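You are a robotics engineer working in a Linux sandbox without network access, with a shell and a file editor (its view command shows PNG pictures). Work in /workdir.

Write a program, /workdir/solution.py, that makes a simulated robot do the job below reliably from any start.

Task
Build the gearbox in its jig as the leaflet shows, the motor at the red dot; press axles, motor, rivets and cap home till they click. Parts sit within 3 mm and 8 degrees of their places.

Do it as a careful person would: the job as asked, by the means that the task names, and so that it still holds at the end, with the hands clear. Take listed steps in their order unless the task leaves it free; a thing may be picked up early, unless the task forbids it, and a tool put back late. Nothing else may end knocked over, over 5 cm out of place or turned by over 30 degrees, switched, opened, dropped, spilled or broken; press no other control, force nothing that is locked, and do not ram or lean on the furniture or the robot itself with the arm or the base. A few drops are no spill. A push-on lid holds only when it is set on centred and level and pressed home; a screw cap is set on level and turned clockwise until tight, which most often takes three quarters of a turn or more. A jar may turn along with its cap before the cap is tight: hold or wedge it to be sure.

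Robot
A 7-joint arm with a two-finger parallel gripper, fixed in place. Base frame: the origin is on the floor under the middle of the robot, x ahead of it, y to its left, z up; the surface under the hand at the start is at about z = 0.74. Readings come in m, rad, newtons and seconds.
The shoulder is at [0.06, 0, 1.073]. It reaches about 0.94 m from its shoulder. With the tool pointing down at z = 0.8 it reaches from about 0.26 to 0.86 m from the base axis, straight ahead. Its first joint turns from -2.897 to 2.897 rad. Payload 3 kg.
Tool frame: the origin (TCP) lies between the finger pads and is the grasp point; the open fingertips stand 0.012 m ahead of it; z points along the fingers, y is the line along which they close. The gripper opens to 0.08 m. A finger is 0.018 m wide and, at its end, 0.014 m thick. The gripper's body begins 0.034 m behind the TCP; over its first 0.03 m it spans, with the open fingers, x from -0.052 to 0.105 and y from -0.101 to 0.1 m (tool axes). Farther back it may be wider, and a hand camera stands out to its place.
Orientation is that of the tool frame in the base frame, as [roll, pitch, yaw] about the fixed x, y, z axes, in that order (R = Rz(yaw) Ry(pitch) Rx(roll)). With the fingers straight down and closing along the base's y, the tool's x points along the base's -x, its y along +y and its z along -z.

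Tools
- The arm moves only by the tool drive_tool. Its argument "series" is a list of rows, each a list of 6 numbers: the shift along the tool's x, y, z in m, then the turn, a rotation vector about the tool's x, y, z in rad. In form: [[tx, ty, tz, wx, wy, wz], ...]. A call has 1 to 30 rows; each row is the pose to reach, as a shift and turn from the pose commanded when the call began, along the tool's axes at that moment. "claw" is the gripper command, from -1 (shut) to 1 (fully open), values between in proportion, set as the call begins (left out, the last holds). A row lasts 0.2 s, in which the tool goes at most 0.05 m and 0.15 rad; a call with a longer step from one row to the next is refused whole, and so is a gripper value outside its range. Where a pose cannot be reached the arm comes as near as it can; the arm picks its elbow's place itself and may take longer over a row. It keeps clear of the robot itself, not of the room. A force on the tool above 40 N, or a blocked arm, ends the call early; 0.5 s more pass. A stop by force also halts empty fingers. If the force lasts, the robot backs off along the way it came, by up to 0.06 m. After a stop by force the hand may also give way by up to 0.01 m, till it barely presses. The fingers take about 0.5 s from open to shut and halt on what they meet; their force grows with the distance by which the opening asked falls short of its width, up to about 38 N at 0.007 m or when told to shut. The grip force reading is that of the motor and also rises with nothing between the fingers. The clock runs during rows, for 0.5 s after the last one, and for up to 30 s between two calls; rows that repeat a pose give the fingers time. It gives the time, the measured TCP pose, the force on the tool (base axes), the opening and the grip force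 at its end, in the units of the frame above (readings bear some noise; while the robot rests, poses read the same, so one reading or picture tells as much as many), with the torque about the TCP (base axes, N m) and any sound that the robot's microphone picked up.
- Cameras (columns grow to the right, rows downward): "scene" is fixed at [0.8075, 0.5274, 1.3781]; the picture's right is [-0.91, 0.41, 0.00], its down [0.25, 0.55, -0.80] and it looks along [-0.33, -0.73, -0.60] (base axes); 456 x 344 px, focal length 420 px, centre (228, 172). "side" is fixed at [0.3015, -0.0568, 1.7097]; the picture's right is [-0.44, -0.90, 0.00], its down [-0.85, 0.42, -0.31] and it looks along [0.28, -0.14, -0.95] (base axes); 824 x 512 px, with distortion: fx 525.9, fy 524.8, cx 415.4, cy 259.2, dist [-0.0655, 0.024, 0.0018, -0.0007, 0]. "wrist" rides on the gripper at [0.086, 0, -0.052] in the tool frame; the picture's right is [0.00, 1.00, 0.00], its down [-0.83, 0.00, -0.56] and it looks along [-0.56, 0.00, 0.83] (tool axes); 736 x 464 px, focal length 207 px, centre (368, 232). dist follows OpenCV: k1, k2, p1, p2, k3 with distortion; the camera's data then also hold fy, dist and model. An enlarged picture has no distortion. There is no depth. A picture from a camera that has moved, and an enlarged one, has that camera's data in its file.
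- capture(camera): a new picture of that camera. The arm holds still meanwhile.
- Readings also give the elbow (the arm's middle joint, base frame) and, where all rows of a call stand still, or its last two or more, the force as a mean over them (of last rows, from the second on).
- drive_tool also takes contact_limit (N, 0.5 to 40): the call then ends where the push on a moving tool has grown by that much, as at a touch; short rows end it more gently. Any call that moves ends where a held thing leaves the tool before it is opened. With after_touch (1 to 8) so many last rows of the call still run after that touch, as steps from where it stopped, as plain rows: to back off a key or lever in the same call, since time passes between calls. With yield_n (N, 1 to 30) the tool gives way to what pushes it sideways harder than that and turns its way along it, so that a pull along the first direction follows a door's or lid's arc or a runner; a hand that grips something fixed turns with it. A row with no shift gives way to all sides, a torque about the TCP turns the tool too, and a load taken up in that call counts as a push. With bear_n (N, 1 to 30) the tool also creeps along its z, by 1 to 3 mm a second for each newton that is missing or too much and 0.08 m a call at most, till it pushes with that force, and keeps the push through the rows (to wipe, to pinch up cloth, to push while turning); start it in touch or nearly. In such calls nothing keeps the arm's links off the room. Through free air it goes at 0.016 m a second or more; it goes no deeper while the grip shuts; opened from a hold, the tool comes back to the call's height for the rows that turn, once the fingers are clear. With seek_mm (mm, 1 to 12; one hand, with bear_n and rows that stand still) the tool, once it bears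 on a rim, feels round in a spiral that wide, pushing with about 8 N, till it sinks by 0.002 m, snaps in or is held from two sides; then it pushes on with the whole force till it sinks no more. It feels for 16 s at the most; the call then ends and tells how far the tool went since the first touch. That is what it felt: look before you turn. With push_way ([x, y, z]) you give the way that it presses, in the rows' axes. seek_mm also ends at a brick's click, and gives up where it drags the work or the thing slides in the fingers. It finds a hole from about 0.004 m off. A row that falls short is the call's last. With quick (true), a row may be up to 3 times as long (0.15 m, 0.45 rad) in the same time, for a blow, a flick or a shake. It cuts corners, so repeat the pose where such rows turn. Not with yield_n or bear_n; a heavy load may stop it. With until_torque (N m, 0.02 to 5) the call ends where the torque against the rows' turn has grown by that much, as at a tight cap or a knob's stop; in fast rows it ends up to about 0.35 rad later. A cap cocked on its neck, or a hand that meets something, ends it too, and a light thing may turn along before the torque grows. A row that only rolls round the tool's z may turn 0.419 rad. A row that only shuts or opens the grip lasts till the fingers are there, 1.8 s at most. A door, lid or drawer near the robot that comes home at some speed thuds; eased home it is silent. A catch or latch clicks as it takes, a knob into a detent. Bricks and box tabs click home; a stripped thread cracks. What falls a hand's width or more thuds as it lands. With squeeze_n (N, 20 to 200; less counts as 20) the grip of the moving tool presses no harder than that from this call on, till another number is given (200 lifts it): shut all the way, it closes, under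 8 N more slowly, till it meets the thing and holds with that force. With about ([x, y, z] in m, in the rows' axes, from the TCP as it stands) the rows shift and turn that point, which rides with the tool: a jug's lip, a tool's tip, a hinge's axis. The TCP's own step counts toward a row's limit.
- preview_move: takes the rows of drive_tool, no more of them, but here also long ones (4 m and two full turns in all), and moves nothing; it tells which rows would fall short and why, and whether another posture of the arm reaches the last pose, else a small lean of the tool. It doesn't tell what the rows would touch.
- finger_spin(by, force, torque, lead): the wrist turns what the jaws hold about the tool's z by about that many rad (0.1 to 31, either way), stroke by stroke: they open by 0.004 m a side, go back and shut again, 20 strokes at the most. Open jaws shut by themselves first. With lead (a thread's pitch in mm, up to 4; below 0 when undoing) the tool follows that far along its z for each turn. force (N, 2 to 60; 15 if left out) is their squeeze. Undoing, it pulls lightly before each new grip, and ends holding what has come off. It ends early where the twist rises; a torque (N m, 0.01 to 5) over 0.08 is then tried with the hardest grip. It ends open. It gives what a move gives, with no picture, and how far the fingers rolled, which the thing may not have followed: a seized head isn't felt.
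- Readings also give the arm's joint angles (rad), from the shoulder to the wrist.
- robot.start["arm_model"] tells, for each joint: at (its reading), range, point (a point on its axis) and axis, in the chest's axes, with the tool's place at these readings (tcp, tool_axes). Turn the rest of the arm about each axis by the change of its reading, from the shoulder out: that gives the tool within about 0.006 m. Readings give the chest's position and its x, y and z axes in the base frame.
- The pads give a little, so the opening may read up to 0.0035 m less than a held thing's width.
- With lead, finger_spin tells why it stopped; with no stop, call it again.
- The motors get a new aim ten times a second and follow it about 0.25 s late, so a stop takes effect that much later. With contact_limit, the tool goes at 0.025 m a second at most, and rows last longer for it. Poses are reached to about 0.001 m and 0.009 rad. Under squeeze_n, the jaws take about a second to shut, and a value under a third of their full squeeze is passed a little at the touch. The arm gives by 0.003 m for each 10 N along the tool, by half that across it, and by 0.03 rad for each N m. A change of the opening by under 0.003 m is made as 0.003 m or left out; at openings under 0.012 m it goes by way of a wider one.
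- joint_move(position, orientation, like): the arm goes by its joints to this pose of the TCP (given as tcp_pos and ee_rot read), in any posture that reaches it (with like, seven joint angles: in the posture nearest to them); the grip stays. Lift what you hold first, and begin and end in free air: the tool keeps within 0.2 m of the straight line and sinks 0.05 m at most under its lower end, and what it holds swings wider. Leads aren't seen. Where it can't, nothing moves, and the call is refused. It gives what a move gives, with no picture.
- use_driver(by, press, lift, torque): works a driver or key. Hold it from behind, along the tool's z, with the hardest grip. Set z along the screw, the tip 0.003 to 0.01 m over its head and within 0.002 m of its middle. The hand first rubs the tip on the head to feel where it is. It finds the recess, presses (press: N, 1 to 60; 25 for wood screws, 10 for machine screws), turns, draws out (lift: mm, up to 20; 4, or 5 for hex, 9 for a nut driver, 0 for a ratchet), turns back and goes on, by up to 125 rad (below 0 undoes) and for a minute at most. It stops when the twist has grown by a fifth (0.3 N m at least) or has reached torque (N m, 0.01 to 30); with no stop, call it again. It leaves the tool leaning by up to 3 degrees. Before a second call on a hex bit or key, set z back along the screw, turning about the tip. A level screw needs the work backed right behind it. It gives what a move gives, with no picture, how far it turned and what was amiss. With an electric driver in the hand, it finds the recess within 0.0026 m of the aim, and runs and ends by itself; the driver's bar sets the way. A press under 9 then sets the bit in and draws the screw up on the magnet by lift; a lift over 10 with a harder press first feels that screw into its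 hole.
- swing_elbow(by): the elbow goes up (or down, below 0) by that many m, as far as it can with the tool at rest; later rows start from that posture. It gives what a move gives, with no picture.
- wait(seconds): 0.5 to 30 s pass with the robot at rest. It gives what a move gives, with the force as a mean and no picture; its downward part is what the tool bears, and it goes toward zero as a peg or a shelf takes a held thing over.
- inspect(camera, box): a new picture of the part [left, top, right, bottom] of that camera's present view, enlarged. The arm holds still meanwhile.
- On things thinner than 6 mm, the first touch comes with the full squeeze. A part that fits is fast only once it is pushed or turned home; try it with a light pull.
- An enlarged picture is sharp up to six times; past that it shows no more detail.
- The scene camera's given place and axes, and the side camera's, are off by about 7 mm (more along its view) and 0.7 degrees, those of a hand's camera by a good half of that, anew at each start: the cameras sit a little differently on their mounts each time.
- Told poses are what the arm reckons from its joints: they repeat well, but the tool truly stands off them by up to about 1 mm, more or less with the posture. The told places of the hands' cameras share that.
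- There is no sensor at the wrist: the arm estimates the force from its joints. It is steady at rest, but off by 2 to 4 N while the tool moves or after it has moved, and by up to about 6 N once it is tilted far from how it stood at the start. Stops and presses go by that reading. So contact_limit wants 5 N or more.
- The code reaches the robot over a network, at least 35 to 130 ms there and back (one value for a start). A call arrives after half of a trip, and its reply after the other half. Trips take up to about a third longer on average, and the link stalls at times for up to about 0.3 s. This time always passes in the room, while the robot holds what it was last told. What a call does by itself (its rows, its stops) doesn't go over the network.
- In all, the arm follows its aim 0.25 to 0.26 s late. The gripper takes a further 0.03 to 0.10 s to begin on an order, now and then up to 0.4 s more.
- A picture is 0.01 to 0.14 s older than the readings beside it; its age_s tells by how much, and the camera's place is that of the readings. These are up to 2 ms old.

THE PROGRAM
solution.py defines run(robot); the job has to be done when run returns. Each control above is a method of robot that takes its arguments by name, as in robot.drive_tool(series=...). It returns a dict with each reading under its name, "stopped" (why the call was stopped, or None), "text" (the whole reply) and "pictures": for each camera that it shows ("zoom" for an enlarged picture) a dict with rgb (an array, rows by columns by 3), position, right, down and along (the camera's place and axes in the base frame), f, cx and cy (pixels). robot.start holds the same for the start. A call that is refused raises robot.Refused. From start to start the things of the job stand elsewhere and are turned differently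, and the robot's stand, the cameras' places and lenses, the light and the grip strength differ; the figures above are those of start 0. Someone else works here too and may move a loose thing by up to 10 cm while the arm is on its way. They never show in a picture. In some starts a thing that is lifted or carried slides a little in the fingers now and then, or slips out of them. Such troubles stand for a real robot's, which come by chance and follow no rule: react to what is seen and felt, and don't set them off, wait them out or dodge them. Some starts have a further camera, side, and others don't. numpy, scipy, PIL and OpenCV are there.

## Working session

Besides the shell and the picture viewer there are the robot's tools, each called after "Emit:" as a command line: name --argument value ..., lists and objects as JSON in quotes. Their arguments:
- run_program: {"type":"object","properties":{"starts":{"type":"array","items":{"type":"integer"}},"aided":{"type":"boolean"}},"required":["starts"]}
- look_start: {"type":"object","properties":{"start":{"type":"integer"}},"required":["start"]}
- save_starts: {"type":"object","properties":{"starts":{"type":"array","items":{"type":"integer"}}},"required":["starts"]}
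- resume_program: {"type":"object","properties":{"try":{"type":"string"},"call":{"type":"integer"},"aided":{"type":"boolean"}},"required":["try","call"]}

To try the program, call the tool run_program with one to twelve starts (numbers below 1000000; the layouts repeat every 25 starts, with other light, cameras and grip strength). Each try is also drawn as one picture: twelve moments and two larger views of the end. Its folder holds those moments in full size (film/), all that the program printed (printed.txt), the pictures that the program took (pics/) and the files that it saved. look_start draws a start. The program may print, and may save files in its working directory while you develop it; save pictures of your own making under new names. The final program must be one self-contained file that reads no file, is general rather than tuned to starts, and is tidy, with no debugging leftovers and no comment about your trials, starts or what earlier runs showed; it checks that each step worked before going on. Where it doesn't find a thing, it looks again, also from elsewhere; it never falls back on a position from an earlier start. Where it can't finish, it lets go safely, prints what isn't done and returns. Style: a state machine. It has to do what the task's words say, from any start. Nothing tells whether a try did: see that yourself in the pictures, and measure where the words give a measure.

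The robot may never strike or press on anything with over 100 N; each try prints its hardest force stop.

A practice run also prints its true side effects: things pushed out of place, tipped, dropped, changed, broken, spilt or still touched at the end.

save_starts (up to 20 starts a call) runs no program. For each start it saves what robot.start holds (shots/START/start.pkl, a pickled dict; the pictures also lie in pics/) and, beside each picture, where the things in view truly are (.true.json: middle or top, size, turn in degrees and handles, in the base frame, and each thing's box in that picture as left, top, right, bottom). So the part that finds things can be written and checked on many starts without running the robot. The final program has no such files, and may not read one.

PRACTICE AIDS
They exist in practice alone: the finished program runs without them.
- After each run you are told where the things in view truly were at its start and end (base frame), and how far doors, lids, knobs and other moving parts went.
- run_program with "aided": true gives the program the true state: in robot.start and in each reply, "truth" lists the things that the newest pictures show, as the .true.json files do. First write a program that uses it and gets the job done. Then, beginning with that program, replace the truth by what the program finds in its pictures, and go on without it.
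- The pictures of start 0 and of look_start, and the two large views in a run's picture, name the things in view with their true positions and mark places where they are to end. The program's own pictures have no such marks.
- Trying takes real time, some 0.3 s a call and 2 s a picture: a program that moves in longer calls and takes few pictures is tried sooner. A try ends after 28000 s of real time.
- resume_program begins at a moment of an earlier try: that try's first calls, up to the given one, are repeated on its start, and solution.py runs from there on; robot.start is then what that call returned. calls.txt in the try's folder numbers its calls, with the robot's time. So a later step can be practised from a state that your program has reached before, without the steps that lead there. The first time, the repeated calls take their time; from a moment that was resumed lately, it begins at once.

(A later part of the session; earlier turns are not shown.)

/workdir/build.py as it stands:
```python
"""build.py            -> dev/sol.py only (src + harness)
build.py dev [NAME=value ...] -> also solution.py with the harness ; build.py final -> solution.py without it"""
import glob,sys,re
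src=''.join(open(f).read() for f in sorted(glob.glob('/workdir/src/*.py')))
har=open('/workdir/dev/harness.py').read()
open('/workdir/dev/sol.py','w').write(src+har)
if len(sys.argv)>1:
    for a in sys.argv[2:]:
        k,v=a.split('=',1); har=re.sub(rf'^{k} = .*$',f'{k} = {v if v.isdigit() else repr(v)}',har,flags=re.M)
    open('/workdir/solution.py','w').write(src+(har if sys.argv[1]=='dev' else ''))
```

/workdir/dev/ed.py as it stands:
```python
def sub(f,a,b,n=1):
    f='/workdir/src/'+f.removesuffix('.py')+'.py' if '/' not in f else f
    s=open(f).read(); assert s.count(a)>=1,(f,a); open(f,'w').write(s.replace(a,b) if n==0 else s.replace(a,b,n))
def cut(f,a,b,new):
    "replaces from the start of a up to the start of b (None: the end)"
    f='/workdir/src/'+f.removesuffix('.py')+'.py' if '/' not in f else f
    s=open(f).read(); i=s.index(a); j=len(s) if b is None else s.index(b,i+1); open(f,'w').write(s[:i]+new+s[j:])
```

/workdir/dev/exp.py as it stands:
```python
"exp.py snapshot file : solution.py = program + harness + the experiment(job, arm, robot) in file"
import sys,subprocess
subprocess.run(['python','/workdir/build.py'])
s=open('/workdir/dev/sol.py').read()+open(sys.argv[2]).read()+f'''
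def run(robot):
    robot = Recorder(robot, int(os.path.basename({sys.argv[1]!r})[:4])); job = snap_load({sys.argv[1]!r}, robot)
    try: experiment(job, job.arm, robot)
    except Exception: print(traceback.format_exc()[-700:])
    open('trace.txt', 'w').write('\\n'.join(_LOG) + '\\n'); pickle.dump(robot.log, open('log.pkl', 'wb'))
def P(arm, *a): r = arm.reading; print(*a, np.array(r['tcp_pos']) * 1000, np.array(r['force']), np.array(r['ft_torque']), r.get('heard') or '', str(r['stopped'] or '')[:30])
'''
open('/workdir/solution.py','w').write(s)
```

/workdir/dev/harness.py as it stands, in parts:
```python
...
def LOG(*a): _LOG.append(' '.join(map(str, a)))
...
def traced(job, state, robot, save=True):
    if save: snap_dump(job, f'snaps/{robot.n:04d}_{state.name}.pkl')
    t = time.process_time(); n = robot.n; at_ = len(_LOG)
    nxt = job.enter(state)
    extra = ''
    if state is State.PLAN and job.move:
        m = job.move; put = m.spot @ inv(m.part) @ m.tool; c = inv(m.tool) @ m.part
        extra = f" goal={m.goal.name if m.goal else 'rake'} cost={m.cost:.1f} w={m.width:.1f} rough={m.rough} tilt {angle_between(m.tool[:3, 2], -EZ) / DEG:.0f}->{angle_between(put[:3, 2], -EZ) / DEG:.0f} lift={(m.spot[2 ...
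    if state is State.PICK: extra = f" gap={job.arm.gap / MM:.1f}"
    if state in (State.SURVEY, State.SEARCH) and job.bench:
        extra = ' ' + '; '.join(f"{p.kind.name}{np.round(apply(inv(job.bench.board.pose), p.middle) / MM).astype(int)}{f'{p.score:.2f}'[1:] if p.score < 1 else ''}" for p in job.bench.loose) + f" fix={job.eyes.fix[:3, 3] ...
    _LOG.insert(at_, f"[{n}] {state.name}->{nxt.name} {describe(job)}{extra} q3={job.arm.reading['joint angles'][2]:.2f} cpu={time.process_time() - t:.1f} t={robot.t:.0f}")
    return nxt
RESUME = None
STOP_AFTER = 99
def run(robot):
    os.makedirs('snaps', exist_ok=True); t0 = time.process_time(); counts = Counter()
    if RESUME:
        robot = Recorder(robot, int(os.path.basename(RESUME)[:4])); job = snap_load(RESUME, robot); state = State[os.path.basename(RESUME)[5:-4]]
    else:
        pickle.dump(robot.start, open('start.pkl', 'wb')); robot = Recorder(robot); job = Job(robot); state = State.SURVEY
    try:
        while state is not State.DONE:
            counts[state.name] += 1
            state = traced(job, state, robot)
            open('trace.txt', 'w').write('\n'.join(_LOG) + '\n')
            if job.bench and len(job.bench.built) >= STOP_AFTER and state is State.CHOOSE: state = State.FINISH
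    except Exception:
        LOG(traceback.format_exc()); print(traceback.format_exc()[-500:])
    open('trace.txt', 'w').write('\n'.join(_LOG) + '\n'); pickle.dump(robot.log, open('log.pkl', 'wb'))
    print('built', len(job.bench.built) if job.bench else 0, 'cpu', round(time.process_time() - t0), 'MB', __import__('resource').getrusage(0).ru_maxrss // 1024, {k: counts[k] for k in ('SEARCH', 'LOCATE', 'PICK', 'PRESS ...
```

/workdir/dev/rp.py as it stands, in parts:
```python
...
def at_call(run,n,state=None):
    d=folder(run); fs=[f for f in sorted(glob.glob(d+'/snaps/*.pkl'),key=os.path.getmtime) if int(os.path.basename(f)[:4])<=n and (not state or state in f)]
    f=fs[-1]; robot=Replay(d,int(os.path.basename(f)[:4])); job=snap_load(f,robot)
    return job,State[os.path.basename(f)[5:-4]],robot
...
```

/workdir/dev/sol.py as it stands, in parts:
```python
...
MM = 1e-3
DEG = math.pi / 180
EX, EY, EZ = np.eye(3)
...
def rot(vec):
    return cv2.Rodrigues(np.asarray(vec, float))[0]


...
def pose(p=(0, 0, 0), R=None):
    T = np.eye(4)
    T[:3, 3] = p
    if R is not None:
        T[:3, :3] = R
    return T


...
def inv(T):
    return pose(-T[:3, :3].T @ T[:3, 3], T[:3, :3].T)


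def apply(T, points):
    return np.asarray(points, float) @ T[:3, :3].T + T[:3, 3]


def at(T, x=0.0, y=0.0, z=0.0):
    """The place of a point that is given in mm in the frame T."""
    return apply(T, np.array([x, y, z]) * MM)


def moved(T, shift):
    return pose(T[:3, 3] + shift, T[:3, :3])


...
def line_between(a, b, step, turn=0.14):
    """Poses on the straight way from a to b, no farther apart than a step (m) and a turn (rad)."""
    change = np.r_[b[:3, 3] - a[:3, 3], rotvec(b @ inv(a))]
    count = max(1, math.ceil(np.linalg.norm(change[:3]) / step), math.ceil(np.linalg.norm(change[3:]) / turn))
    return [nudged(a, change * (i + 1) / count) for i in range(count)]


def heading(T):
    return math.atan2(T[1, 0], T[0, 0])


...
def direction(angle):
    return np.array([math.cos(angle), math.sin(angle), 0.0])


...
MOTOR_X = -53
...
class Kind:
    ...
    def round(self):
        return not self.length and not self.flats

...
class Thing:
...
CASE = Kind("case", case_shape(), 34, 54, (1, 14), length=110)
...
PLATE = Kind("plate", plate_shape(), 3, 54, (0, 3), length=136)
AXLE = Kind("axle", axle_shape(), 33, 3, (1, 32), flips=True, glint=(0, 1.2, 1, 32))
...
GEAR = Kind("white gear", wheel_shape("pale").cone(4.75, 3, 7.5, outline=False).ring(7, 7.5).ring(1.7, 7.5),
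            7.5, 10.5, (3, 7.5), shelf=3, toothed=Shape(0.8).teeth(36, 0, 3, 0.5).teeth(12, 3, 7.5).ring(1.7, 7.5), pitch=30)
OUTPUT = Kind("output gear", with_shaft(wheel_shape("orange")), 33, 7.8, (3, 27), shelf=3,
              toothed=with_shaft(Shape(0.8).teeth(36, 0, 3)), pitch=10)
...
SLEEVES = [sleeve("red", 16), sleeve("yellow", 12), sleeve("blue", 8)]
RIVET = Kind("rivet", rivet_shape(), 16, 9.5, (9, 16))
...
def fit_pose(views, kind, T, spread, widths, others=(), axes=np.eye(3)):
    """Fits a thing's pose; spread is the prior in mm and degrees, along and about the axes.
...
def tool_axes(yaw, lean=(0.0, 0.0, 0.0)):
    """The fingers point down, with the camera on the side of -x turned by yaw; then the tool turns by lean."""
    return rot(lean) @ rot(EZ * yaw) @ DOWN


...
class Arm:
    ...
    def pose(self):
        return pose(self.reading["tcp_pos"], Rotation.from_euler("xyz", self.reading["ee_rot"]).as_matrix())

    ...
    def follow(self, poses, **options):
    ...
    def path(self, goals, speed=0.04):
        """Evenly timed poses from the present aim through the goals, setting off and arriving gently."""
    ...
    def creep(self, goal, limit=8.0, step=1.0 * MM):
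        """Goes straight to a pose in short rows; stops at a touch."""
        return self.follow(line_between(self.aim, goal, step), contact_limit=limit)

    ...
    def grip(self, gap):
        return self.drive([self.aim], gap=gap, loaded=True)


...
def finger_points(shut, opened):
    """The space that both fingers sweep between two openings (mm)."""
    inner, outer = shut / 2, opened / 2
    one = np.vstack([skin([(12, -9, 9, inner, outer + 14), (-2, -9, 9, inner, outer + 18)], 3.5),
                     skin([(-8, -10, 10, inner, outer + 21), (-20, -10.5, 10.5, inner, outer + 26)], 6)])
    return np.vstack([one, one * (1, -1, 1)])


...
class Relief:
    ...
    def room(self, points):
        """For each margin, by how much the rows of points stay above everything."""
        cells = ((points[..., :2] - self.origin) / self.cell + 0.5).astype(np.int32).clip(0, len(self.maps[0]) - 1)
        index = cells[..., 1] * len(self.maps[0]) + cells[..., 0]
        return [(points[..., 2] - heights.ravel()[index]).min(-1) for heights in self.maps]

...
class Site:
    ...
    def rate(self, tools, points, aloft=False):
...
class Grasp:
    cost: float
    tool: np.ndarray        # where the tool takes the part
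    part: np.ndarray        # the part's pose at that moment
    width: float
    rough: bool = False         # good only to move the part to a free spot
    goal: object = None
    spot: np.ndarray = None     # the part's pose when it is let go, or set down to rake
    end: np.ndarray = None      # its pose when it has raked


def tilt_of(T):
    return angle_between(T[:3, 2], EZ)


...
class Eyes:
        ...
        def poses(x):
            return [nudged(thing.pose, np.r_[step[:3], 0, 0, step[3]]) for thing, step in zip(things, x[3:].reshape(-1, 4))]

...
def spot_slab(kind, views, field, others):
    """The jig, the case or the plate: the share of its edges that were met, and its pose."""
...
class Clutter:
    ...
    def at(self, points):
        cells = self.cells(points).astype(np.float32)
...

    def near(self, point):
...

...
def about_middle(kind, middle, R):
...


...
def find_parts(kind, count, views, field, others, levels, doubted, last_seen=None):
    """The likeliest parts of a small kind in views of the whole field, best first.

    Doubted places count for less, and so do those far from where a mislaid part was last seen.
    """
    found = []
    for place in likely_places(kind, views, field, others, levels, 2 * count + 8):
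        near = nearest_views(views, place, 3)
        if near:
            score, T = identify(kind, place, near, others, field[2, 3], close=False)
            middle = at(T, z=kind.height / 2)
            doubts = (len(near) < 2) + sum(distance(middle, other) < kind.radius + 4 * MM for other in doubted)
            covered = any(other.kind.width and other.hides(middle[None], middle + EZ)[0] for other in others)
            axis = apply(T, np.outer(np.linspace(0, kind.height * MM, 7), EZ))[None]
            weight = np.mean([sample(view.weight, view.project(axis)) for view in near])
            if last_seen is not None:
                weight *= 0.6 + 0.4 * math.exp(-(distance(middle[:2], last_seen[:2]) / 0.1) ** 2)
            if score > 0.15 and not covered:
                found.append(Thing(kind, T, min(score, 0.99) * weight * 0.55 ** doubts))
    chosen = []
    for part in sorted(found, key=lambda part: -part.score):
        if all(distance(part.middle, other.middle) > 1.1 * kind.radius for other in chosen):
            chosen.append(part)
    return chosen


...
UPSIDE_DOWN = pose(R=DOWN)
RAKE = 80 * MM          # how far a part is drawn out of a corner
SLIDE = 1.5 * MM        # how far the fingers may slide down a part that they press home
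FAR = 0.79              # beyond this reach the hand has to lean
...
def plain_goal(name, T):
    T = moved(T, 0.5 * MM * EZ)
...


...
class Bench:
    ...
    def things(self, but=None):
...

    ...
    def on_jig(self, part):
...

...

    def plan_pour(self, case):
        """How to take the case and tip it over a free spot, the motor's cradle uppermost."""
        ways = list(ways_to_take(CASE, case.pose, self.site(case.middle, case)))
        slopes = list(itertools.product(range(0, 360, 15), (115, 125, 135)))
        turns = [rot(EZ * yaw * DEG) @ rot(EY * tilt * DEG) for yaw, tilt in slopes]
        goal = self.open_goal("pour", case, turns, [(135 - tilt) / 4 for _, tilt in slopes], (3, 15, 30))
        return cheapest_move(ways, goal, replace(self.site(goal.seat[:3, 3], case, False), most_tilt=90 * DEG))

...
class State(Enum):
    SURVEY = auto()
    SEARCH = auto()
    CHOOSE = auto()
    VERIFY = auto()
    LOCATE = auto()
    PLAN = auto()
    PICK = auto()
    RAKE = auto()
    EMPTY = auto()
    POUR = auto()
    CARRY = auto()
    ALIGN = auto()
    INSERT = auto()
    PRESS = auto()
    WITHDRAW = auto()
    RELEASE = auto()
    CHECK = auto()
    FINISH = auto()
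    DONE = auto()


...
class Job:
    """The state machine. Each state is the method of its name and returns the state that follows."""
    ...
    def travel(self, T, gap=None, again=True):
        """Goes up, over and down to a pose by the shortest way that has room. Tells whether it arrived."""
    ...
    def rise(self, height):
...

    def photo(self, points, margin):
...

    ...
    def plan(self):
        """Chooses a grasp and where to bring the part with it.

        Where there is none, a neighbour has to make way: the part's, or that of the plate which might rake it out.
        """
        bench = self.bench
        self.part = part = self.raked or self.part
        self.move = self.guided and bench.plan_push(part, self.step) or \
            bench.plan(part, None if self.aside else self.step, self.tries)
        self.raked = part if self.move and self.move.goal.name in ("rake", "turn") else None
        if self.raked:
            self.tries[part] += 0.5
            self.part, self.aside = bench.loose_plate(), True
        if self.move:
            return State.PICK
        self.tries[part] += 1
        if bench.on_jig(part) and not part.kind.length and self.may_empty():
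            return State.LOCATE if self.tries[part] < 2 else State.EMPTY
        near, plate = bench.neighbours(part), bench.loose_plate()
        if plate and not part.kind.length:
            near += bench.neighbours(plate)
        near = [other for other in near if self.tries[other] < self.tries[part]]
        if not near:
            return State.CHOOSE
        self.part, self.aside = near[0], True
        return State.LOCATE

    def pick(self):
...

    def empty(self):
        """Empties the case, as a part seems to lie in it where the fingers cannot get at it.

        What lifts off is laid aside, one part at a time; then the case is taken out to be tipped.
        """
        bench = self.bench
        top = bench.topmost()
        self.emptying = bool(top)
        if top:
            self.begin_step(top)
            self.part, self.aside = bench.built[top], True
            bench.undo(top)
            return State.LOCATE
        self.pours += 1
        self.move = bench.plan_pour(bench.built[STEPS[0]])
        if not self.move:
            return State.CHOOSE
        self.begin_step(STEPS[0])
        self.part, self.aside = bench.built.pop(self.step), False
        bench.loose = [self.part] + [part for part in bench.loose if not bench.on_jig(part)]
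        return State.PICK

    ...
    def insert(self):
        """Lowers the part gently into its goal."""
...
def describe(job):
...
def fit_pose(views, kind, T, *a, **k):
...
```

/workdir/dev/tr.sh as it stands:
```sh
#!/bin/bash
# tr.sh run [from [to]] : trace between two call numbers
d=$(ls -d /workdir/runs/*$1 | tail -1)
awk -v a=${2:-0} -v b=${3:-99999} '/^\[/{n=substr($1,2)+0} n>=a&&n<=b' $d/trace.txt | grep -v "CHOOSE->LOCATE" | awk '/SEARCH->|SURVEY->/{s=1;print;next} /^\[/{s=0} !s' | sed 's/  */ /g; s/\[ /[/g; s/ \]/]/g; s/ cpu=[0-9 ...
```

```bash
cd /workdir && cat > dev/e_drag.py <<'EOF'
def experiment(job, arm, robot):
    b, p = job.bench, job.part
    R = tool_axes(heading(b.field) + 90 * DEG)
    def where(tag):
        job.travel(pose(p.middle + EZ * 0.1 - R[:, 0] * 0.02, R))
        v = job.photo(p.middle, 0.15)
        met, T = spot_slab(PLATE, [v], b.field, b.things(p)); T, met = fit_pose([v], PLATE, T, (5, 5, 3, 5, 5, 4), (4, 2.5, 1.5, 1))
        p.pose = T; print(tag, met, describe(job), heading(inv(b.field) @ T) / DEG)
    for force, way in ((5, (0, -40, 0)), (3, (-40, 0, 0)), (8, (0, 30, 0))):
        top = p.middle + EZ * 1.5 * MM
        job.travel(pose(top + EZ * 0.035, R), 0.0)
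        arm.creep(pose(top + EZ * 0.009, R), 5)
        P(arm, 'touch')
        goal = moved(arm.aim, b.field[:3, :3] @ np.array(way) * MM)
        arm.follow([arm.aim] * 2 + line_between(arm.aim, goal, 4 * MM) + [goal], bear_n=force, loaded=True)
        P(arm, 'dragged'); arm.aim = arm.pose
        job.rise(0.03)
        where(f'after {force} {way}')
EOF
python dev/exp.py /workdir/runs/047_start403/snaps/0407_PLAN.pkl dev/e_drag.py
```

```text
(no output)
```

Emit:
resume_program --try "047_start403" --call 407

```text
start 403: the program ran to its end; ended at 808 s after 18 calls; force stops 1, the hardest at 40 N; side effects: none; picture: runs/048_start403/film.png
truly, at the start (base frame, m): grey gear case middle [0.379, 0.345, 0.757], turned -10.0 degrees; white gear middle [0.656, 0.511, 0.758], turned -45.0 degrees; white gear middle [0.691, 0.476, 0.758], turned -45.0 degrees; white gear middle [0.727, 0.44, 0.758], turned -45.0 degrees; orange output gear middle [0.747, 0.378, 0.762], turned 11.0 degrees; long red sleeve middle [0.458, 0.604, 0.748], turned 175.0 degrees; middle yellow sleeve middle [0.817, 0.296, 0.752], turned -142.0 degrees; short blue sleeve middle [0.582, 0.112, 0.744], turned 4.0 degrees; blue top plate middle [0.666, 0.21, 0.75], turned -45.0 degrees; black feed roller middle [0.465, 0.208, 0.746], turned 39.0 degrees; small motor middle [0.492, 0.475, 0.757], turned 159.0 degrees; black push rivet middle [0.858, 0.25, 0.745], turned 83.0 degrees; black push rivet middle [0.798, 0.194, 0.745], turned -28.0 degrees; black push rivet middle [0.537, 0.184, 0.745], turned -39.0 degrees; black push rivet middle [0.494, 0.268, 0.745], turned 44.0 degrees; green shaft cap middle [0.559, 0.271, 0.744], turned 20.0 degrees
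truly, at the end (base frame, m): grey gear case middle [0.44, 0.507, 0.765], turned -45.0 degrees; white gear middle [0.419, 0.529, 0.762], turned 30.0 degrees; white gear middle [0.436, 0.511, 0.766], turned 15.0 degrees; white gear middle [0.453, 0.495, 0.77], turned 4.0 degrees; orange output gear middle [0.47, 0.478, 0.786], turned 25.0 degrees; long red sleeve middle [0.419, 0.529, 0.773], turned -124.0 degrees; middle yellow sleeve middle [0.436, 0.512, 0.775], turned -27.0 degrees; short blue sleeve middle [0.453, 0.495, 0.777], turned -25.0 degrees; blue top plate middle [0.604, 0.328, 0.741], turned -45.0 degrees; black feed roller middle [0.465, 0.208, 0.746], turned 39.0 degrees; steel axle middle [0.453, 0.495, 0.769], turned 15.0 degrees; small motor middle [0.402, 0.545, 0.772], turned 137.0 degrees; black push rivet middle [0.34, 0.405, 0.745], turned -52.0 degrees; black push rivet middle [0.798, 0.194, 0.745], turned -28.0 degrees; black push rivet middle [0.537, 0.184, 0.745], turned -39.0 degrees; black push rivet middle [0.494, 0.268, 0.745], turned 44.0 degrees
touch [611.8 324.6 760. ] [-1.8  0.1  1.6] [-0.04 -0.06  0.05]  stopped in row 25: the force o
dragged [583.6 296.5 755.5] [1.4 2.4 3.4] [0.17 0.19 0.08]  
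after 5 (0, -40, 0) 0.9273941935560338 plate b=[ -24.49 -112.8     1.76] t1 -0.09768634426652287
touch [609.  321.6 755.5] [-0.6  1.3  0.1] [-0.14  0.1   0.16]  stopped in row 26: the force o
dragged [581.3 349.9 755.5] [ 1.7 -1.   5.6] [-0.06  0.05  0.24]  
after 3 (-40, 0, 0) 0.8913519325573417 plate b=[ -32.4  -112.11    1.79] t1 0.09728903563534848
touch [603.8 327.9 755.5] [-1.7  1.6  0.5] [-0.2   0.08  0.18]  stopped in row 26: the force o
dragged [611.4 335.1 755.5] [-2.9  0.8  0.8] [-0.1  -0.37  0.2 ]  stopped in row 7: the force on
after 8 (0, 30, 0) 0.8926666622642461 plate b=[ -32.35 -111.29    1.78] t1 -0.014246682183383453
```

```bash
cd /workdir && cat src/a_head.py | cut -c1-150; sed -n 1,60p src/b_shape.py | cut -c1-150; cat dev/ed.py
```

```text
"""Builds the note feed gearbox in its jig, in the order of the leaflet."""
import itertools
import math
import re
from collections import Counter
from dataclasses import dataclass, replace
from enum import Enum, auto
from functools import cache, cached_property
from operator import itemgetter

import cv2
import numpy as np
from scipy import fft, ndimage
from scipy.spatial.transform import Rotation

MM = 1e-3
DEG = math.pi / 180
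EX, EY, EZ = np.eye(3)
first, second = itemgetter(0), itemgetter(1)


# ---------------------------------------------------------------- poses

def unit(v):
    v = np.asarray(v, float)
    return v / (np.linalg.norm(v, axis=-1, keepdims=True) + 1e-12)


def rot(vec):
    return cv2.Rodrigues(np.asarray(vec, float))[0]


def rotvec(R):
    return Rotation.from_matrix(R[:3, :3]).as_rotvec()


def pose(p=(0, 0, 0), R=None):
    T = np.eye(4)
    T[:3, 3] = p
    if R is not None:
        T[:3, :3] = R
    return T


def flat_pose(x, y, z, yaw):
    return pose((x, y, z), rot(EZ * yaw))


def inv(T):
    return pose(-T[:3, :3].T @ T[:3, 3], T[:3, :3].T)


def apply(T, points):
    return np.asarray(points, float) @ T[:3, :3].T + T[:3, 3]


def at(T, x=0.0, y=0.0, z=0.0):
    """The place of a point that is given in mm in the frame T."""
    return apply(T, np.array([x, y, z]) * MM)


def moved(T, shift):
    return pose(T[:3, 3] + shift, T[:3, :3])


def nudged(T, step):
    """T shifted by step[:3] and turned by step[3:] about its origin, in the parent's axes."""
    return pose(T[:3, 3] + step[:3], rot(step[3:]) @ T[:3, :3])


def line_between(a, b, step, turn=0.14):
    """Poses on the straight way from a to b, no farther apart than a step (m) and a turn (rad)."""
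    change = np.r_[b[:3, 3] - a[:3, 3], rotvec(b @ inv(a))]
    count = max(1, math.ceil(np.linalg.norm(change[:3]) / step), math.ceil(np.linalg.norm(change[3:]) / turn))
    return [nudged(a, change * (i + 1) / count) for i in range(count)]


def heading(T):
    return math.atan2(T[1, 0], T[0, 0])


def wrap(angle):
    return (angle + math.pi) % (2 * math.pi) - math.pi


def direction(angle):
    return np.array([math.cos(angle), math.sin(angle), 0.0])


def angle_between(a, b):
    return math.acos(np.clip(np.dot(unit(a), unit(b)), -1, 1))


def frame_along(z, x=None):
    """Axes whose z is given and whose x lies as near to the given one as it can."""
    z = unit(z)
    if x is None or np.linalg.norm(np.cross(z, unit(x))) < 1e-3:
        x = EX if abs(z[0]) < 0.8 else EY
    y = unit(np.cross(z, x))
    return np.column_stack([np.cross(y, z), y, z])


def distance(a, b):
    return float(np.linalg.norm(np.asarray(a) - np.asarray(b)))


# ---------------------------------------------------------------- solids

def circle(count):
    angles = np.arange(count) * 2 * math.pi / count
    return np.column_stack([np.cos(angles), np.sin(angles), 0 * angles])


class Shape:
    """A rigid body made of upright cones and prisms. Sizes are given in mm and kept in m."""

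    def __init__(self, spacing=1.5, *colours):
        self.spacing = spacing * MM
        self.brush = colours
        self.colours = []
        self.cones = []
        self.prisms = []
        self.outlines = []
        self.blocks = []
        self.points = np.zeros((0, 3))
        self.tangents = np.zeros((0, 3))

    def paint(self, *colours):
        """Sets the colours in which the next blocks may show."""
        self.brush = colours
        return self

    def _block(self, corners):
        self.blocks.append(np.array(corners) * MM)
        self.colours.append(self.brush)

    def _add(self, points, tangents):
        self.points = np.vstack([self.points, points])
        self.tangents = np.vstack([self.tangents, tangents])
        return self

    def ring(self, r, z, x=0.0, y=0.0):
        radial = circle(max(12, int(2 * math.pi * r * MM / self.spacing)))
        return self._add((radial * r + (x, y, z)) * MM, np.cross(EZ, radial))

    def line(self, a, b):
        a, b = np.array(a) * MM, np.array(b) * MM
        n = max(1, int(distance(a, b) / self.spacing))
        t = (np.arange(n)[:, None] + 0.5) / n
        return self._add(a + t * (b - a), np.tile(unit(b - a), (n, 1)))

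    def cone(self, r, z0, z1, x=0.0, y=0.0, r1=None, rims=(True, True), outline=True):
        r1 = r if r1 is None else r1
        self.cones.append(np.array([x, y, r, r1, z0, z1]) * MM)
        if outline:
            self.outlines.append((*self.cones[-1], 1.0))
        self._block(np.vstack([circle(20) * r + (x, y, z0), circle(20) * r1 + (x, y, z1)]))
        for drawn, radius, z in zip(rims, (r, r1), (z0, z1)):
            if drawn:
                self.ring(radius, z, x, y)
        return self

    def prism(self, corners, z0, z1, rims=(True, True), uprights=None):
        """Corners run counter-clockwise; uprights lists those whose upright edge shows."""
        corners = np.array(corners, float)
        following = np.roll(corners, -1, axis=0)
def sub(f,a,b,n=1):
    f='/workdir/src/'+f.removesuffix('.py')+'.py' if '/' not in f else f
    s=open(f).read(); assert s.count(a)>=1,(f,a); open(f,'w').write(s.replace(a,b) if n==0 else s.replace(a,b,n))
def cut(f,a,b,new):
    "replaces from the start of a up to the start of b (None: the end)"
    f='/workdir/src/'+f.removesuffix('.py')+'.py' if '/' not in f else f
    s=open(f).read(); i=s.index(a); j=len(s) if b is None else s.index(b,i+1); open(f,'w').write(s[:i]+new+s[j:])
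```

```bash
cd /workdir && python - <<'EOF'
import sys; sys.path.insert(0,'dev')
from ed import *
sub('i_bench','''    def plan_pour(self, case):''','''    def plan_shove(self, part):
        """How the shut fingers can push a part into the open: from behind, or the plate by a corner in its big hole."""
        points, fingers = apply(part.pose, part.kind.shape.points), finger_points(0, 0)
        site = self.site(part.middle, part, reach=110)
        relief = self.relief(self.things(part), part.middle, 200, 1, (0.5, 8, 15, 22))
        steps = np.linspace(0, SHOVE, 7)[:, None]
        styles = [(30, slant, 0.35 * slant) for slant in (-14, 14)] if part.kind is PLATE else \\
            [(lean, 0, aside) for lean in (15, 30, 45) for aside in (0, -10, 10)]
        moves = []
        for yaw, flip, (lean, slant, aside) in itertools.product(np.arange(0, 360, 15) * DEG, (0, math.pi), styles):
            way, left = direction(yaw), direction(yaw + math.pi / 2)
            R = rot(left * lean * DEG) @ rot(-way * slant * DEG) @ tool_axes(yaw + flip)
            tips = fingers @ R.T
            edge = tips[tips[:, 2] < tips[:, 2].min() + 0.1 * MM].mean(0)
            behind = ((points - part.middle) @ way - (points[:, 2] - points[:, 2].min()) * math.tan(lean * DEG)).min()
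            place = at(part.pose, MOTOR_X) if slant else part.middle + way * (behind - 2 * MM)
            place[2] = points[:, 2].min() + 1.3 * MM
            tool = pose(place - edge - left * aside * MM, R)
            rooms = np.array(relief.room(points + 1.5 * MM * EZ + steps[..., None] * way)) < 0
            cost = site.rate(np.array([moved(tool, step * way) for step in steps]), fingers).max()
            cost += 3 * rooms[0].sum() + 2 * rooms[:, -1].sum() + abs(aside) / 5
            moves.append(Grasp(cost, tool, part.pose, 0.0, goal=plain_goal("shove", part.pose), end=moved(tool, SHOVE * way)))
        return min((move for move in moves if np.isfinite(move.cost)), key=lambda move: move.cost, default=None)

    def plan_pour(self, case):''')
sub('i_bench','''SLIDE = 1.5 * MM ''','''SHOVE = 45 * MM         # how far it is pushed away from what keeps the fingers off
SLIDE = 1.5 * MM ''')
sub('j_job','''    EMPTY = auto()''','''    SHOVE = auto()
    EMPTY = auto()''')
sub('j_job','''        if not near:
            return State.CHOOSE
        self.part, self.aside = near[0], True
        return State.LOCATE
''','''        if near:
            self.part, self.aside = near[0], True
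            return State.LOCATE
        self.move = None if bench.on_jig(part) else bench.plan_shove(part)
        return State.SHOVE if self.move else State.CHOOSE
''')
sub('j_job','''        Where there is none, a neighbour has to make way: the part's, or that of the plate which might rake it out.
''','''        Where there is none, a neighbour has to make way: the part's, or that of the plate which might rake it out.
        Failing that, the part is pushed into the open.
''')
sub('j_job','''    def empty(self):''','''    def shove(self):
        """Pushes a part away from what keeps the fingers from it; where it comes to lie has to be seen."""
        arm, part, move = self.arm, self.part, self.move
        if not self.travel(moved(move.tool, 35 * MM * EZ), 0.0):
            return State.CHOOSE
        arm.creep(move.tool, 6, 1.5 * MM)
        arm.creep(moved(arm.aim, (move.end - move.tool)[:3, 3]), 10, 2 * MM)
        self.rise(35 * MM)
        self.mislaid[part.kind] = part.middle
        self.bench.loose.remove(part)
        return State.SEARCH

    def empty(self):''')
EOF
python build.py && cd dev && cat > t106.py <<'EOF'
from t50 import *
def sh(b,p):
    t=time.time(); m=b.plan_shove(p)
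    if not m: print('none'); return
    print(f'cost {m.cost:.1f} way',(inv(b.field)[:3,:3]@(m.end-m.tool)[:3,3])/MM,'tilt',round(tilt_of(m.tool@UPSIDE_DOWN)/DEG),'tcp',apply(inv(b.field),m.tool[:3,3])/MM,f'{time.time()-t:.0f}s')
    P=apply(inv(p.pose),apply(m.tool,finger_points(0,0)))/MM; print(P[np.argsort(apply(m.tool,finger_points(0,0))[:,2])[:4]].round(1).tolist())
job,_,_=at_call('047_start403',407,'PLAN'); p=job.part; b=job.bench; sh(b,p)
b.loose.remove(p)
for kind,tilt,x,y,yaw,z in ((PLATE,0,-24,-113,0,0),(PLATE,0,-279,-191,169,0),(PLATE,0,-188,34,89,0),(AXLE,90,-60,-87,0,0),(AXLE,90,-60,-93,10,0),(AXLE,90,-158,-20,90,0),(AXLE,90,140,-127,40,0),(SLEEVES[0],90,-169,48,40,0)):
    T=about_middle(kind,at(b.field,x,y),b.field[:3,:3]@rot(EZ*yaw*DEG)@rot(EY*tilt*DEG)); T[2,3]+=b.floor-apply(T,kind.shape.corners)[:,2].min(); p=Thing(kind,T); b.loose.append(p)
    print(kind.name,x,y,yaw,end=' '); sh(b,p); b.loose.remove(p)
EOF
python t106.py
```

```text
cost 2.3 way [-43.468 -11.642  -0.004] tilt 33 tcp [ -73.133 -123.342   19.139] 1s
[[-51.7, -4.9, -1.5], [-51.3, -8.2, -0.3], [-50.8, -11.5, 0.8], [-49.2, -4.1, -0.0]]
plate -24 -113 0 cost 8.9 way [-38.974 -22.495  -0.004] tilt 33 tcp [-84.549 -99.367  18.805] 1s
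[[-55.4, 4.2, 1.3], [-57.5, 7.0, 2.0], [-59.6, 9.7, 2.8], [-53.2, 5.5, 2.8]]
plate -279 -191 169 cost 5.9 way [ 43.465 -11.652   0.002] tilt 33 tcp [-223.21  -185.992   18.79 ] 1s
[[-53.3, -4.9, 1.3], [-54.0, -8.2, 2.0], [-54.7, -11.6, 2.8], [-50.8, -5.1, 2.8]]
plate -188 34 89 none
axle -60 -87 0 none
axle -60 -93 10 cost 8.6 way [45.    -0.006  0.003] tilt 15 tcp [ -84.496 -102.998   15.208] 3s
[[0.2, -6.6, -3.9], [0.2, -3.1, -3.2], [0.2, 0.3, -2.6], [0.2, 3.8, -2.0]]
axle -158 -20 90 none
axle 140 -127 40 none
red sleeve -169 48 40 cost 4.7 way [-11.652 -43.465  -0.003] tilt 15 tcp [-173.832   68.598   15.212] 3s
[[3.7, 15.7, 13.0], [3.7, 12.8, 15.0], [3.7, 9.9, 17.0], [3.7, 7.1, 19.0]]
```

```bash
cd /workdir && python - <<'EOF'
import sys; sys.path.insert(0,'dev')
from ed import *
cut('i_bench','    def plan_shove','    def plan_pour','''    def plan_shove(self, part):
        """How the shut fingers can push a part into the open: from behind, or the plate by a corner in its big hole."""
        points, fingers = apply(part.pose, part.kind.shape.points), finger_points(0, 0)
        heights = points[:, 2] - points[:, 2].min()
        site = self.site(part.middle, part, reach=110)
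        relief = self.relief(self.things(part), part.middle, 200, 1, (0.5, 8, 15, 22, 30))
        steps = np.linspace(0, SHOVE, 7)
        styles = [(30, slant, slant / 3) for slant in (-14, 14)] if part.kind is PLATE else \\
            list(itertools.product((15, 30, 45), (0,), (0, -7, 7, -13, 13)))
        moves = []
        for yaw, flip, (lean, slant, aside) in itertools.product(np.arange(0, 360, 15) * DEG, (0, math.pi), styles):
            way, left = direction(yaw), direction(yaw + math.pi / 2)
            R = rot(left * lean * DEG) @ rot(-way * slant * DEG) @ tool_axes(yaw + flip)
            tips = fingers @ R.T
            edge = tips[tips[:, 2] < tips[:, 2].min() + 0.1 * MM].mean(0)
            behind = ((points - part.middle) @ way - heights * math.tan(lean * DEG)).min() - 2 * MM
            place = at(part.pose, MOTOR_X) if slant else part.middle + way * behind
            tool = pose(np.r_[place[:2], points[:, 2].min() + 1.3 * MM] - edge - left * aside * MM, R)
            cost = site.rate(np.array([moved(tool, step * way) for step in steps]), fingers).max() + abs(aside) / 5
            cost += 3 * sum(relief.room(points + step * way + 1.5 * MM * EZ)[0] < 0 for step in steps)
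            cost += 2 * sum(room < 0 for room in relief.room(points + SHOVE * way + np.outer(1.5 * MM - heights, EZ)))
            moves.append(Grasp(cost, tool, part.pose, 0.0, end=moved(tool, SHOVE * way)))
        return min((move for move in moves if np.isfinite(move.cost)), key=lambda move: move.cost, default=None)

''')
sub('j_job','''self.raked = part if self.move and self.move.goal.name in ("rake", "turn") else None''','''self.raked = part if self.move and self.move.goal.name in ("rake", "turn") else None''')
sub('f_plan','''    end: np.ndarray = None      # its pose when it has raked''','''    end: np.ndarray = None      # its pose when it has raked; the tool's when it has shoved''')
sub('/workdir/dev/harness.py',"goal={m.goal.name if m.goal else 'rake'}","goal={m.goal.name if m.goal else 'shove'}")
sub('/workdir/dev/harness.py',"put = m.spot @ inv(m.part) @ m.tool;","put = m.spot @ inv(m.part) @ m.tool if m.goal else m.end;")
EOF
python build.py && cd dev && python t106.py
```

```text
cost 6.1 way [-38.974 -22.495  -0.004] tilt 33 tcp [-84.864 -94.932  19.14 ] 1s
[[-55.3, 3.8, -2.5], [-57.4, 6.6, -2.1], [-59.4, 9.4, -1.7], [-53.1, 5.2, -1.1]]
plate -24 -113 0 cost 10.9 way [-38.974 -22.495  -0.004] tilt 33 tcp [-84.432 -99.569  18.805] 1s
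[[-55.3, 4.0, 1.3], [-57.4, 6.8, 2.0], [-59.5, 9.5, 2.8], [-53.1, 5.3, 2.8]]
plate -279 -191 169 cost 7.8 way [ 43.465 -11.652   0.002] tilt 33 tcp [-223.271 -186.218   18.79 ] 1s
[[-53.3, -4.7, 1.3], [-54.0, -8.0, 2.0], [-54.6, -11.4, 2.8], [-50.7, -4.8, 2.8]]
plate -188 34 89 none
axle -60 -87 0 none
axle -60 -93 10 cost 9.2 way [ 43.465 -11.652   0.002] tilt 45 tcp [ -80.076 -101.078   16.138] 6s
[[0.2, -3.6, -6.6], [0.2, -0.4, -5.1], [0.2, 2.8, -3.6], [0.2, 5.9, -2.2]]
axle -158 -20 90 none
axle 140 -127 40 none
red sleeve -169 48 40 cost 7.4 way [-11.652 -43.465  -0.003] tilt 15 tcp [-176.73    69.375   15.212] 5s
[[3.7, 18.1, 11.2], [3.7, 15.3, 13.2], [3.7, 12.4, 15.3], [3.7, 9.5, 17.3]]
```

```bash
cd /workdir && python build.py dev RESUME=/workdir/runs/047_start403/snaps/0407_PLAN.pkl STOP_AFTER=14
```

```text
(no output)
```

Emit:
resume_program --try "047_start403" --call 407

```text
start 403: the program ran to its end; ended at 1066 s after 141 calls; force stops 0; side effects: none; picture: runs/049_start403/film.png
truly, at the start (base frame, m): grey gear case middle [0.379, 0.345, 0.757], turned -10.0 degrees; white gear middle [0.656, 0.511, 0.758], turned -45.0 degrees; white gear middle [0.691, 0.476, 0.758], turned -45.0 degrees; white gear middle [0.727, 0.44, 0.758], turned -45.0 degrees; orange output gear middle [0.747, 0.378, 0.762], turned 11.0 degrees; long red sleeve middle [0.458, 0.604, 0.748], turned 175.0 degrees; middle yellow sleeve middle [0.817, 0.296, 0.752], turned -142.0 degrees; short blue sleeve middle [0.582, 0.112, 0.744], turned 4.0 degrees; blue top plate middle [0.666, 0.21, 0.75], turned -45.0 degrees; black feed roller middle [0.465, 0.208, 0.746], turned 39.0 degrees; small motor middle [0.492, 0.475, 0.757],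 turned 159.0 degrees; black push rivet middle [0.858, 0.25, 0.745], turned 83.0 degrees; black push rivet middle [0.798, 0.194, 0.745], turned -28.0 degrees; black push rivet middle [0.537, 0.184, 0.745], turned -39.0 degrees; black push rivet middle [0.494, 0.268, 0.745], turned 44.0 degrees; green shaft cap middle [0.559, 0.271, 0.744], turned 20.0 degrees
truly, at the end (base frame, m): grey gear case middle [0.44, 0.507, 0.765], turned -45.0 degrees; white gear middle [0.419, 0.529, 0.762], turned 30.0 degrees; white gear middle [0.436, 0.511, 0.766], turned 15.0 degrees; white gear middle [0.453, 0.494, 0.77], turned 4.0 degrees; orange output gear middle [0.47, 0.478, 0.786], turned 25.0 degrees; long red sleeve middle [0.419, 0.529, 0.773], turned -124.0 degrees; middle yellow sleeve middle [0.436, 0.512, 0.775], turned -27.0 degrees; short blue sleeve middle [0.453, 0.495, 0.777], turned -25.0 degrees; blue top plate middle [0.44, 0.507, 0.783], turned -45.0 degrees; black feed roller middle [0.465, 0.208, 0.746], turned 39.0 degrees; steel axle middle [0.419, 0.528, 0.769], turned -31.0 degrees; steel axle middle [0.436, 0.511, 0.769], turned 15.0 degrees; steel axle middle [0.453, 0.495, 0.769], turned 15.0 degrees; small motor middle [0.402, 0.545, 0.772], turned 137.0 degrees; black push rivet middle [0.34, 0.405, 0.745], turned -52.0 degrees; black push rivet middle [0.798, 0.194, 0.745], turned -28.0 degrees
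Not built in: rivet, rivet, rivet, rivet, roller, cap
built 14 cpu 40 MB 283 {'SEARCH': 4, 'LOCATE': 6, 'PICK': 2, 'PRESS': 0}
```

```bash
cd /workdir; W=210 dev/tr.sh 049_start403 | head -50
```

```text
[407] PLAN->SHOVE plate b=[-24.43 -108.44 5.04] t7 goal=shove cost=6.1 w=0.0 rough=False tilt 33->33 lift=0.0 mid=[32.43 49.14 23.83] t=0
[407] SHOVE->SEARCH plate b=[-24.43 -108.44 5.04] t7 t=783
 #409 ['contact_limit=6'] row 24: the force on the tool p=[578.9 377.1 763.8] F=[-2. 0. 2.] 
[411] SEARCH->CHOOSE plate b=[-24.43 -108.44 5.04] t7 roller[-46 -294 5].87; cap[-24 -184 5].99; rivet[22 -261 5]; rivet[-68 -232 5]; rivet[201 -70 5]; rivet[-275 -243 7]; plate[-28 -110 5] fix=[-3.19 0.56 2.46
[429] LOCATE->PLAN plate b=[-27.53 -109.71 4.7] t7 t=821
 fit plate met=0.93 d=[-0.15 -0.82 0.57] r=[0.44 -1.3 -0.39]
 fit plate met=0.82 d=[0.36 0.44 -0.56] r=[-0.45 0.86 0.22]
[433] PLAN->SHOVE plate b=[-27.53 -109.71 4.7] t7 goal=shove cost=6.1 w=0.0 rough=False tilt 33->33 lift=0.0 mid=[32.52 48.94 23.95] t=821
[433] SHOVE->SEARCH plate b=[-27.53 -109.71 4.7] t7 t=841
 #435 ['contact_limit=6'] row 24: the force on the tool p=[575.1 377.5 763.4] F=[-2. -2. 0.] 
[437] SEARCH->CHOOSE plate b=[-27.53 -109.71 4.7] t7 roller[-46 -294 5].87; cap[-24 -184 5].99; rivet[22 -261 5]; rivet[-68 -232 5]; rivet[201 -70 5]; rivet[-275 -243 7]; plate[-31 -112 2] fix=[-3.19 0.56 2.46]
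[455] LOCATE->PLAN plate b=[-31.14 -112.47 1.76] t0 t=881
 fit plate met=0.92 d=[-0.39 -0.58 0.3] r=[0.87 -1.32 -0.32]
 fit plate met=0.80 d=[0.23 0.29 -0.54] r=[-0.82 1.27 0.19]
[459] PLAN->SHOVE plate b=[-31.14 -112.47 1.76] t0 goal=shove cost=10.9 w=0.0 rough=False tilt 33->33 lift=0.0 mid=[31.02 49.64 26.36] t=881
[459] SHOVE->SEARCH plate b=[-31.14 -112.47 1.76] t0 t=901
[463] SEARCH->CHOOSE plate b=[-31.14 -112.47 1.76] t0 roller[-46 -294 5].87; cap[-24 -184 5].99; rivet[22 -261 5]; rivet[-68 -232 5]; rivet[201 -70 5]; rivet[-275 -243 7]; plate[-59 -123 2] fix=[-3.19 0.56 2.46
[481] LOCATE->PLAN plate b=[-58.88 -123.29 1.63] t0 t=940
 fit plate met=0.94 d=[-0.18 -0.65 -0.07] r=[1. -1.58 -0.27]
 fit plate met=0.84 d=[0.33 0.28 -0.42] r=[-0.6 1.05 0.19]
[485] PLAN->LOCATE cap b=[-23.99 -183.84 5.47] t0 t=940
[485] LOCATE->PLAN cap b=[-23.79 -183.85 4.84] t0 t=945
 identify cap score=0.90 d=[0.14 -0.15 -0.63] tilt=0
[489] PLAN->PICK cap b=[-23.79 -183.85 4.84] t0 goal=upright cost=3.2 w=14.0 rough=False tilt 0->0 lift=0.5 mid=[-0. -0. 8.3] t=945
[489] PICK->CARRY cap b=[-23.79 -183.85 4.84] t0 gap=13.0 t=956
 fit cap met=0.89 d=[-0.04 -0.16 -0.04] r=[-0.04 0. -0.]
[496] CARRY->INSERT cap b=[-23.79 -183.85 4.84] t0 t=960
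[497] INSERT->RELEASE cap b=[-23.79 -183.85 4.84] t0 t=962
[498] RELEASE->CHOOSE cap b=[-170.43 -245.66 5.09] t0 t=965
[500] LOCATE->PLAN plate b=[-58.83 -123.19 1.54] t0 t=972
 fit plate met=0.94 d=[-0.24 -0.24 0.24] r=[0.72 -0.97 -0.14]
 fit plate met=0.86 d=[0.34 0.27 -0.51] r=[-0.57 1. 0.17]
[504] PLAN->SHOVE plate b=[-58.83 -123.19 1.54] t0 goal=shove cost=2.9 w=0.0 rough=False tilt 33->33 lift=0.0 mid=[17.82 64.04 15.18] t=972
[504] SHOVE->SEARCH plate b=[-58.83 -123.19 1.54] t0 t=996
[509] SEARCH->CHOOSE plate b=[-58.83 -123.19 1.54] t0 roller[-46 -294 5].87; cap[-170 -246 5]; rivet[22 -261 5]; rivet[-68 -232 5]; rivet[201 -70 5]; rivet[-275 -243 7]; plate[-80 -143 2] fix=[-3.19 0.56 2.46][
[527] LOCATE->PLAN plate b=[-79.32 -142.79 1.7] t0 t=1035
 fit plate met=0.94 d=[0.34 -0.7 0.68] r=[1.14 -1.16 -0.23]
 fit plate met=0.86 d=[0.3 0.32 -0.53] r=[-0.58 0.84 0.21]
[531] PLAN->PICK plate b=[-79.32 -142.79 1.7] t0 goal=seat cost=1.2 w=54.0 rough=False tilt 0->0 lift=0.0 mid=[-1. 0. 11.12] t=1035
[531] PICK->CARRY plate b=[-79.32 -142.79 1.7] t0 gap=53.6 t=1047
 fit plate met=0.92 d=[0.18 -0.35 -0.01] r=[-0.04 -0.27 -0.07]
[538] CARRY->ALIGN plate b=[-79.32 -142.79 1.7] t0 t=1050
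[539] ALIGN->INSERT plate b=[-275.19 -100.29 99.18] t0 seat[0.31 55.8 0.25] t=1054
 register met=0.54 d=[0.19 1.27 0.29] r=-0.18
 hand 0.88 0.88 0.88 0.88 d=[0.05 0.06 0.07] r=[0.09 0.13 0.03] met=0.88
[542] INSERT->RELEASE plate b=[-275.19 -100.29 99.18] t0 seat[0.31 55.8 0.25] t=1059
[543] RELEASE->CHECK plate b=[-275.26 -99.54 43.8] t0 seat[0.53 0.43 0.2] t=1062
[545] CHECK->CHOOSE plate b=[-275.04 -100.02 43.37] t0 seat[0. 0. 0.] t=1062
 register met=0.57 d=[-0.24 1.26 -0.26] r=-0.15
 fit plate met=0.81 d=[-0.43 -0.55 0.21] r=[-0.08 0.05 0.04]
```

```bash
cd /workdir && python - <<'EOF'
import sys; sys.path.insert(0,'dev')
from ed import *
sub('i_bench','''            behind = ((points - part.middle) @ way - heights * math.tan(lean * DEG)).min() - 2 * MM
            place = at(part.pose, MOTOR_X) if slant else part.middle + way * behind
            tool = pose(np.r_[place[:2], points[:, 2].min() + 1.3 * MM] - edge - left * aside * MM, R)
''','''            behind = ((points - part.middle) @ way - heights * math.tan(lean * DEG)).min() - 2 * MM
            place = at(part.pose, MOTOR_X, z=1.5) if slant else np.r_[(part.middle + way * behind)[:2], ground]
            tool = pose(place - 0.3 * MM * EZ - edge - left * aside * MM, R)
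''')
sub('i_bench','''        heights = points[:, 2] - points[:, 2].min()
        site = self.site(part.middle, part, reach=110)''','''        ground, heights = points[:, 2].min() + 1.5 * MM, points[:, 2] - points[:, 2].min()
        site = self.site(part.middle, part, reach=120)''')
sub('i_bench','SHOVE = 45 * MM','SHOVE = 60 * MM')
sub('/workdir/dev/harness.py','''RESUME = None
''','''RESUME = None
INJECT = 0
_carry = Job.carry
def carry(self):
    "lets go at a random point of a carry, to practise the recovery"
    rng = self.__dict__.setdefault('rng', np.random.default_rng(int(abs(self.bench.jig.pose[0, 3]) * 1e7) % 99991))
    rate = INJECT * {RIVET: 0.25, AXLE: 0.6, GEAR: 0.8, PLATE: 2.0, CASE: 1.5, OUTPUT: 1.5}.get(self.part.kind, 1.0)
    if self.tries['injected'] or rng.random() >= rate: return _carry(self)
    self.tries['injected'] += 1; arm = self.arm; follow = arm.follow
    def cut_short(poses, **options):
        del arm.follow
        k = int(rng.integers(2, max(3, len(poses)))); asked = arm.asked
        follow(poses[:max(k - 2, 1)], **options); follow(poses[max(k - 2, 1):k + 1] or poses[-1:], gap=self.grip + 5 * MM)
        arm.follow([arm.aim] * 3); arm.grip(asked); LOG(f'    INJECT at {k}/{len(poses)}'); return 'injected'
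    arm.follow = cut_short
    return _carry(self)
Job.carry = carry
''')
EOF
cat build.py; cat dev/an.py | head -50
```

```text
"""build.py            -> dev/sol.py only (src + harness)
build.py dev [NAME=value ...] -> also solution.py with the harness ; build.py final -> solution.py without it"""
import glob,sys,re
src=''.join(open(f).read() for f in sorted(glob.glob('/workdir/src/*.py')))
har=open('/workdir/dev/harness.py').read()
open('/workdir/dev/sol.py','w').write(src+har)
if len(sys.argv)>1:
    for a in sys.argv[2:]:
        k,v=a.split('=',1); har=re.sub(rf'^{k} = .*$',f'{k} = {v if v.isdigit() else repr(v)}',har,flags=re.M)
    open('/workdir/solution.py','w').write(src+(har if sys.argv[1]=='dev' else ''))
"an.py run...: one line per pick, with what was unusual"
import sys,glob,re
def rows(d):
    R=[]
    for l in open(d+'/trace.txt'):
        m=re.match(r'\[(\d+)\] (\w+)->(\w+) (.*)',l)
        if m: R.append([int(m[1]),m[2],m[3],m[4],[]])
        elif R: R[-1][4].append(l.strip())
    return R
def num(s): return re.sub(r'\s+',' ',re.sub(r'(\.\d)\d+',r'\1',s)).replace('[ ','[').replace(' ]',']')
def summary(d,lo=0,hi=1e9):
    out=[]; last=None
    for n,a,b,s,sub in rows(d):
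        if not lo<=n<=hi: continue
        name=s.split(' b=')[0]; t=' '.join(sub); seat=re.search(r'seat\[(.*?)\]',s); tilt=re.search(r' t(\d+) ',s)
        if a in('LOCATE',) and (name!=last): out.append(f'\n{n} {name}:'); last=name
        if a=='LOCATE':
            sc=re.findall(r'score=([-\d.]+)',t) or re.findall(r'fit \w+ met=([\d.]+)',t)[-1:] or ['-']
            out.append(f'L{n}({sc[0][1:]} t{tilt[1]})'+('' if b=='PLAN' else '>'+b))
        elif a=='PLAN':
            m=re.search(r'goal=(\w+) cost=([\d.]+).*tilt (\S+)',s); out.append(f'{m[1]}{m[2]},{m[3].replace("->","/")}' if m and b=='PICK' else 'noplan')
        elif a=='PICK':
            if b not in('CARRY','INSERT'): out.append(f"pick{n}>{b}[{' '.join(re.findall(r'met=[\d.]+|stop\w*|row.{12}',t))} {re.search(r'gap=\S+',s)[0]}]")
        elif a=='ALIGN':
            m=re.search(r'hand (\S+) (.*?) d=\[(.*?)\] r=\[(.*?)\]',t); dd=max(abs(float(x)) for x in m[3].split()); rr=max(abs(float(x)) for x in m[4].split()); rg=re.search(r'register met=(\S+)',t)[1]
            if dd>1 or rr>2.5 or float(m[1])<.5 or float(rg)<.45: out.append(f'A{n}(h{m[1][1:]} d{dd:.1f} r{rr:.0f} g{rg[1:]})')
        elif a=='INSERT' and b in('ALIGN','WITHDRAW'): out.append('x')
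        elif a=='PRESS':
            F=re.findall(r'F=\[.*?([-\d.]+)\s*\]',t); out.append('P'+(F and str(int(max(map(float,F)))) or ''))
        elif a=='CHECK' and b!='CHOOSE': out.append(f'C({num(seat[1]) if seat else ""})' +('' if b=='PLAN' else '>'+b))
        elif a=='SEARCH': out.append(f'SEARCH{n}')
        elif b=='SEARCH' and a not in('CHOOSE',): out.append(f'{a}{n}>SEARCH')
        for w in re.findall(r'\b(snap|pop|thud|crack\w*|Traceback|blocked|left the|leaves)\b',t): out.append({'snap':'*'}.get(w,w.upper()+str(n)))
    return ' '.join(out)
if __name__=='__main__':
    args=[a for a in sys.argv[1:] if not a.isdigit() or a.startswith('0')]; lim=[int(a) for a in sys.argv[1:] if a not in args]
    for a in args:
        for d in sorted(glob.glob(f'/workdir/runs/{a}' if '_' in a else f'/workdir/runs/{a}_*')): print('==',d.split('/')[-1],summary(d,*lim))
```

```bash
cd /workdir && python - <<'EOF'
import sys; sys.path.insert(0,'dev')
from ed import *
sub('/workdir/dev/harness.py',"rate = INJECT * {","rate = INJECT / 100 * {")
sub('/workdir/dev/an.py',"left the|leaves)","left the|leaves|INJECT)")
sub('/workdir/dev/an.py',"if m and b=='PICK' else 'noplan'","if m and b in('PICK','SHOVE') else 'noplan'")
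EOF
python build.py dev INJECT=40 && grep -n "^INJECT" solution.py
```

```text
2827:INJECT = 40
```

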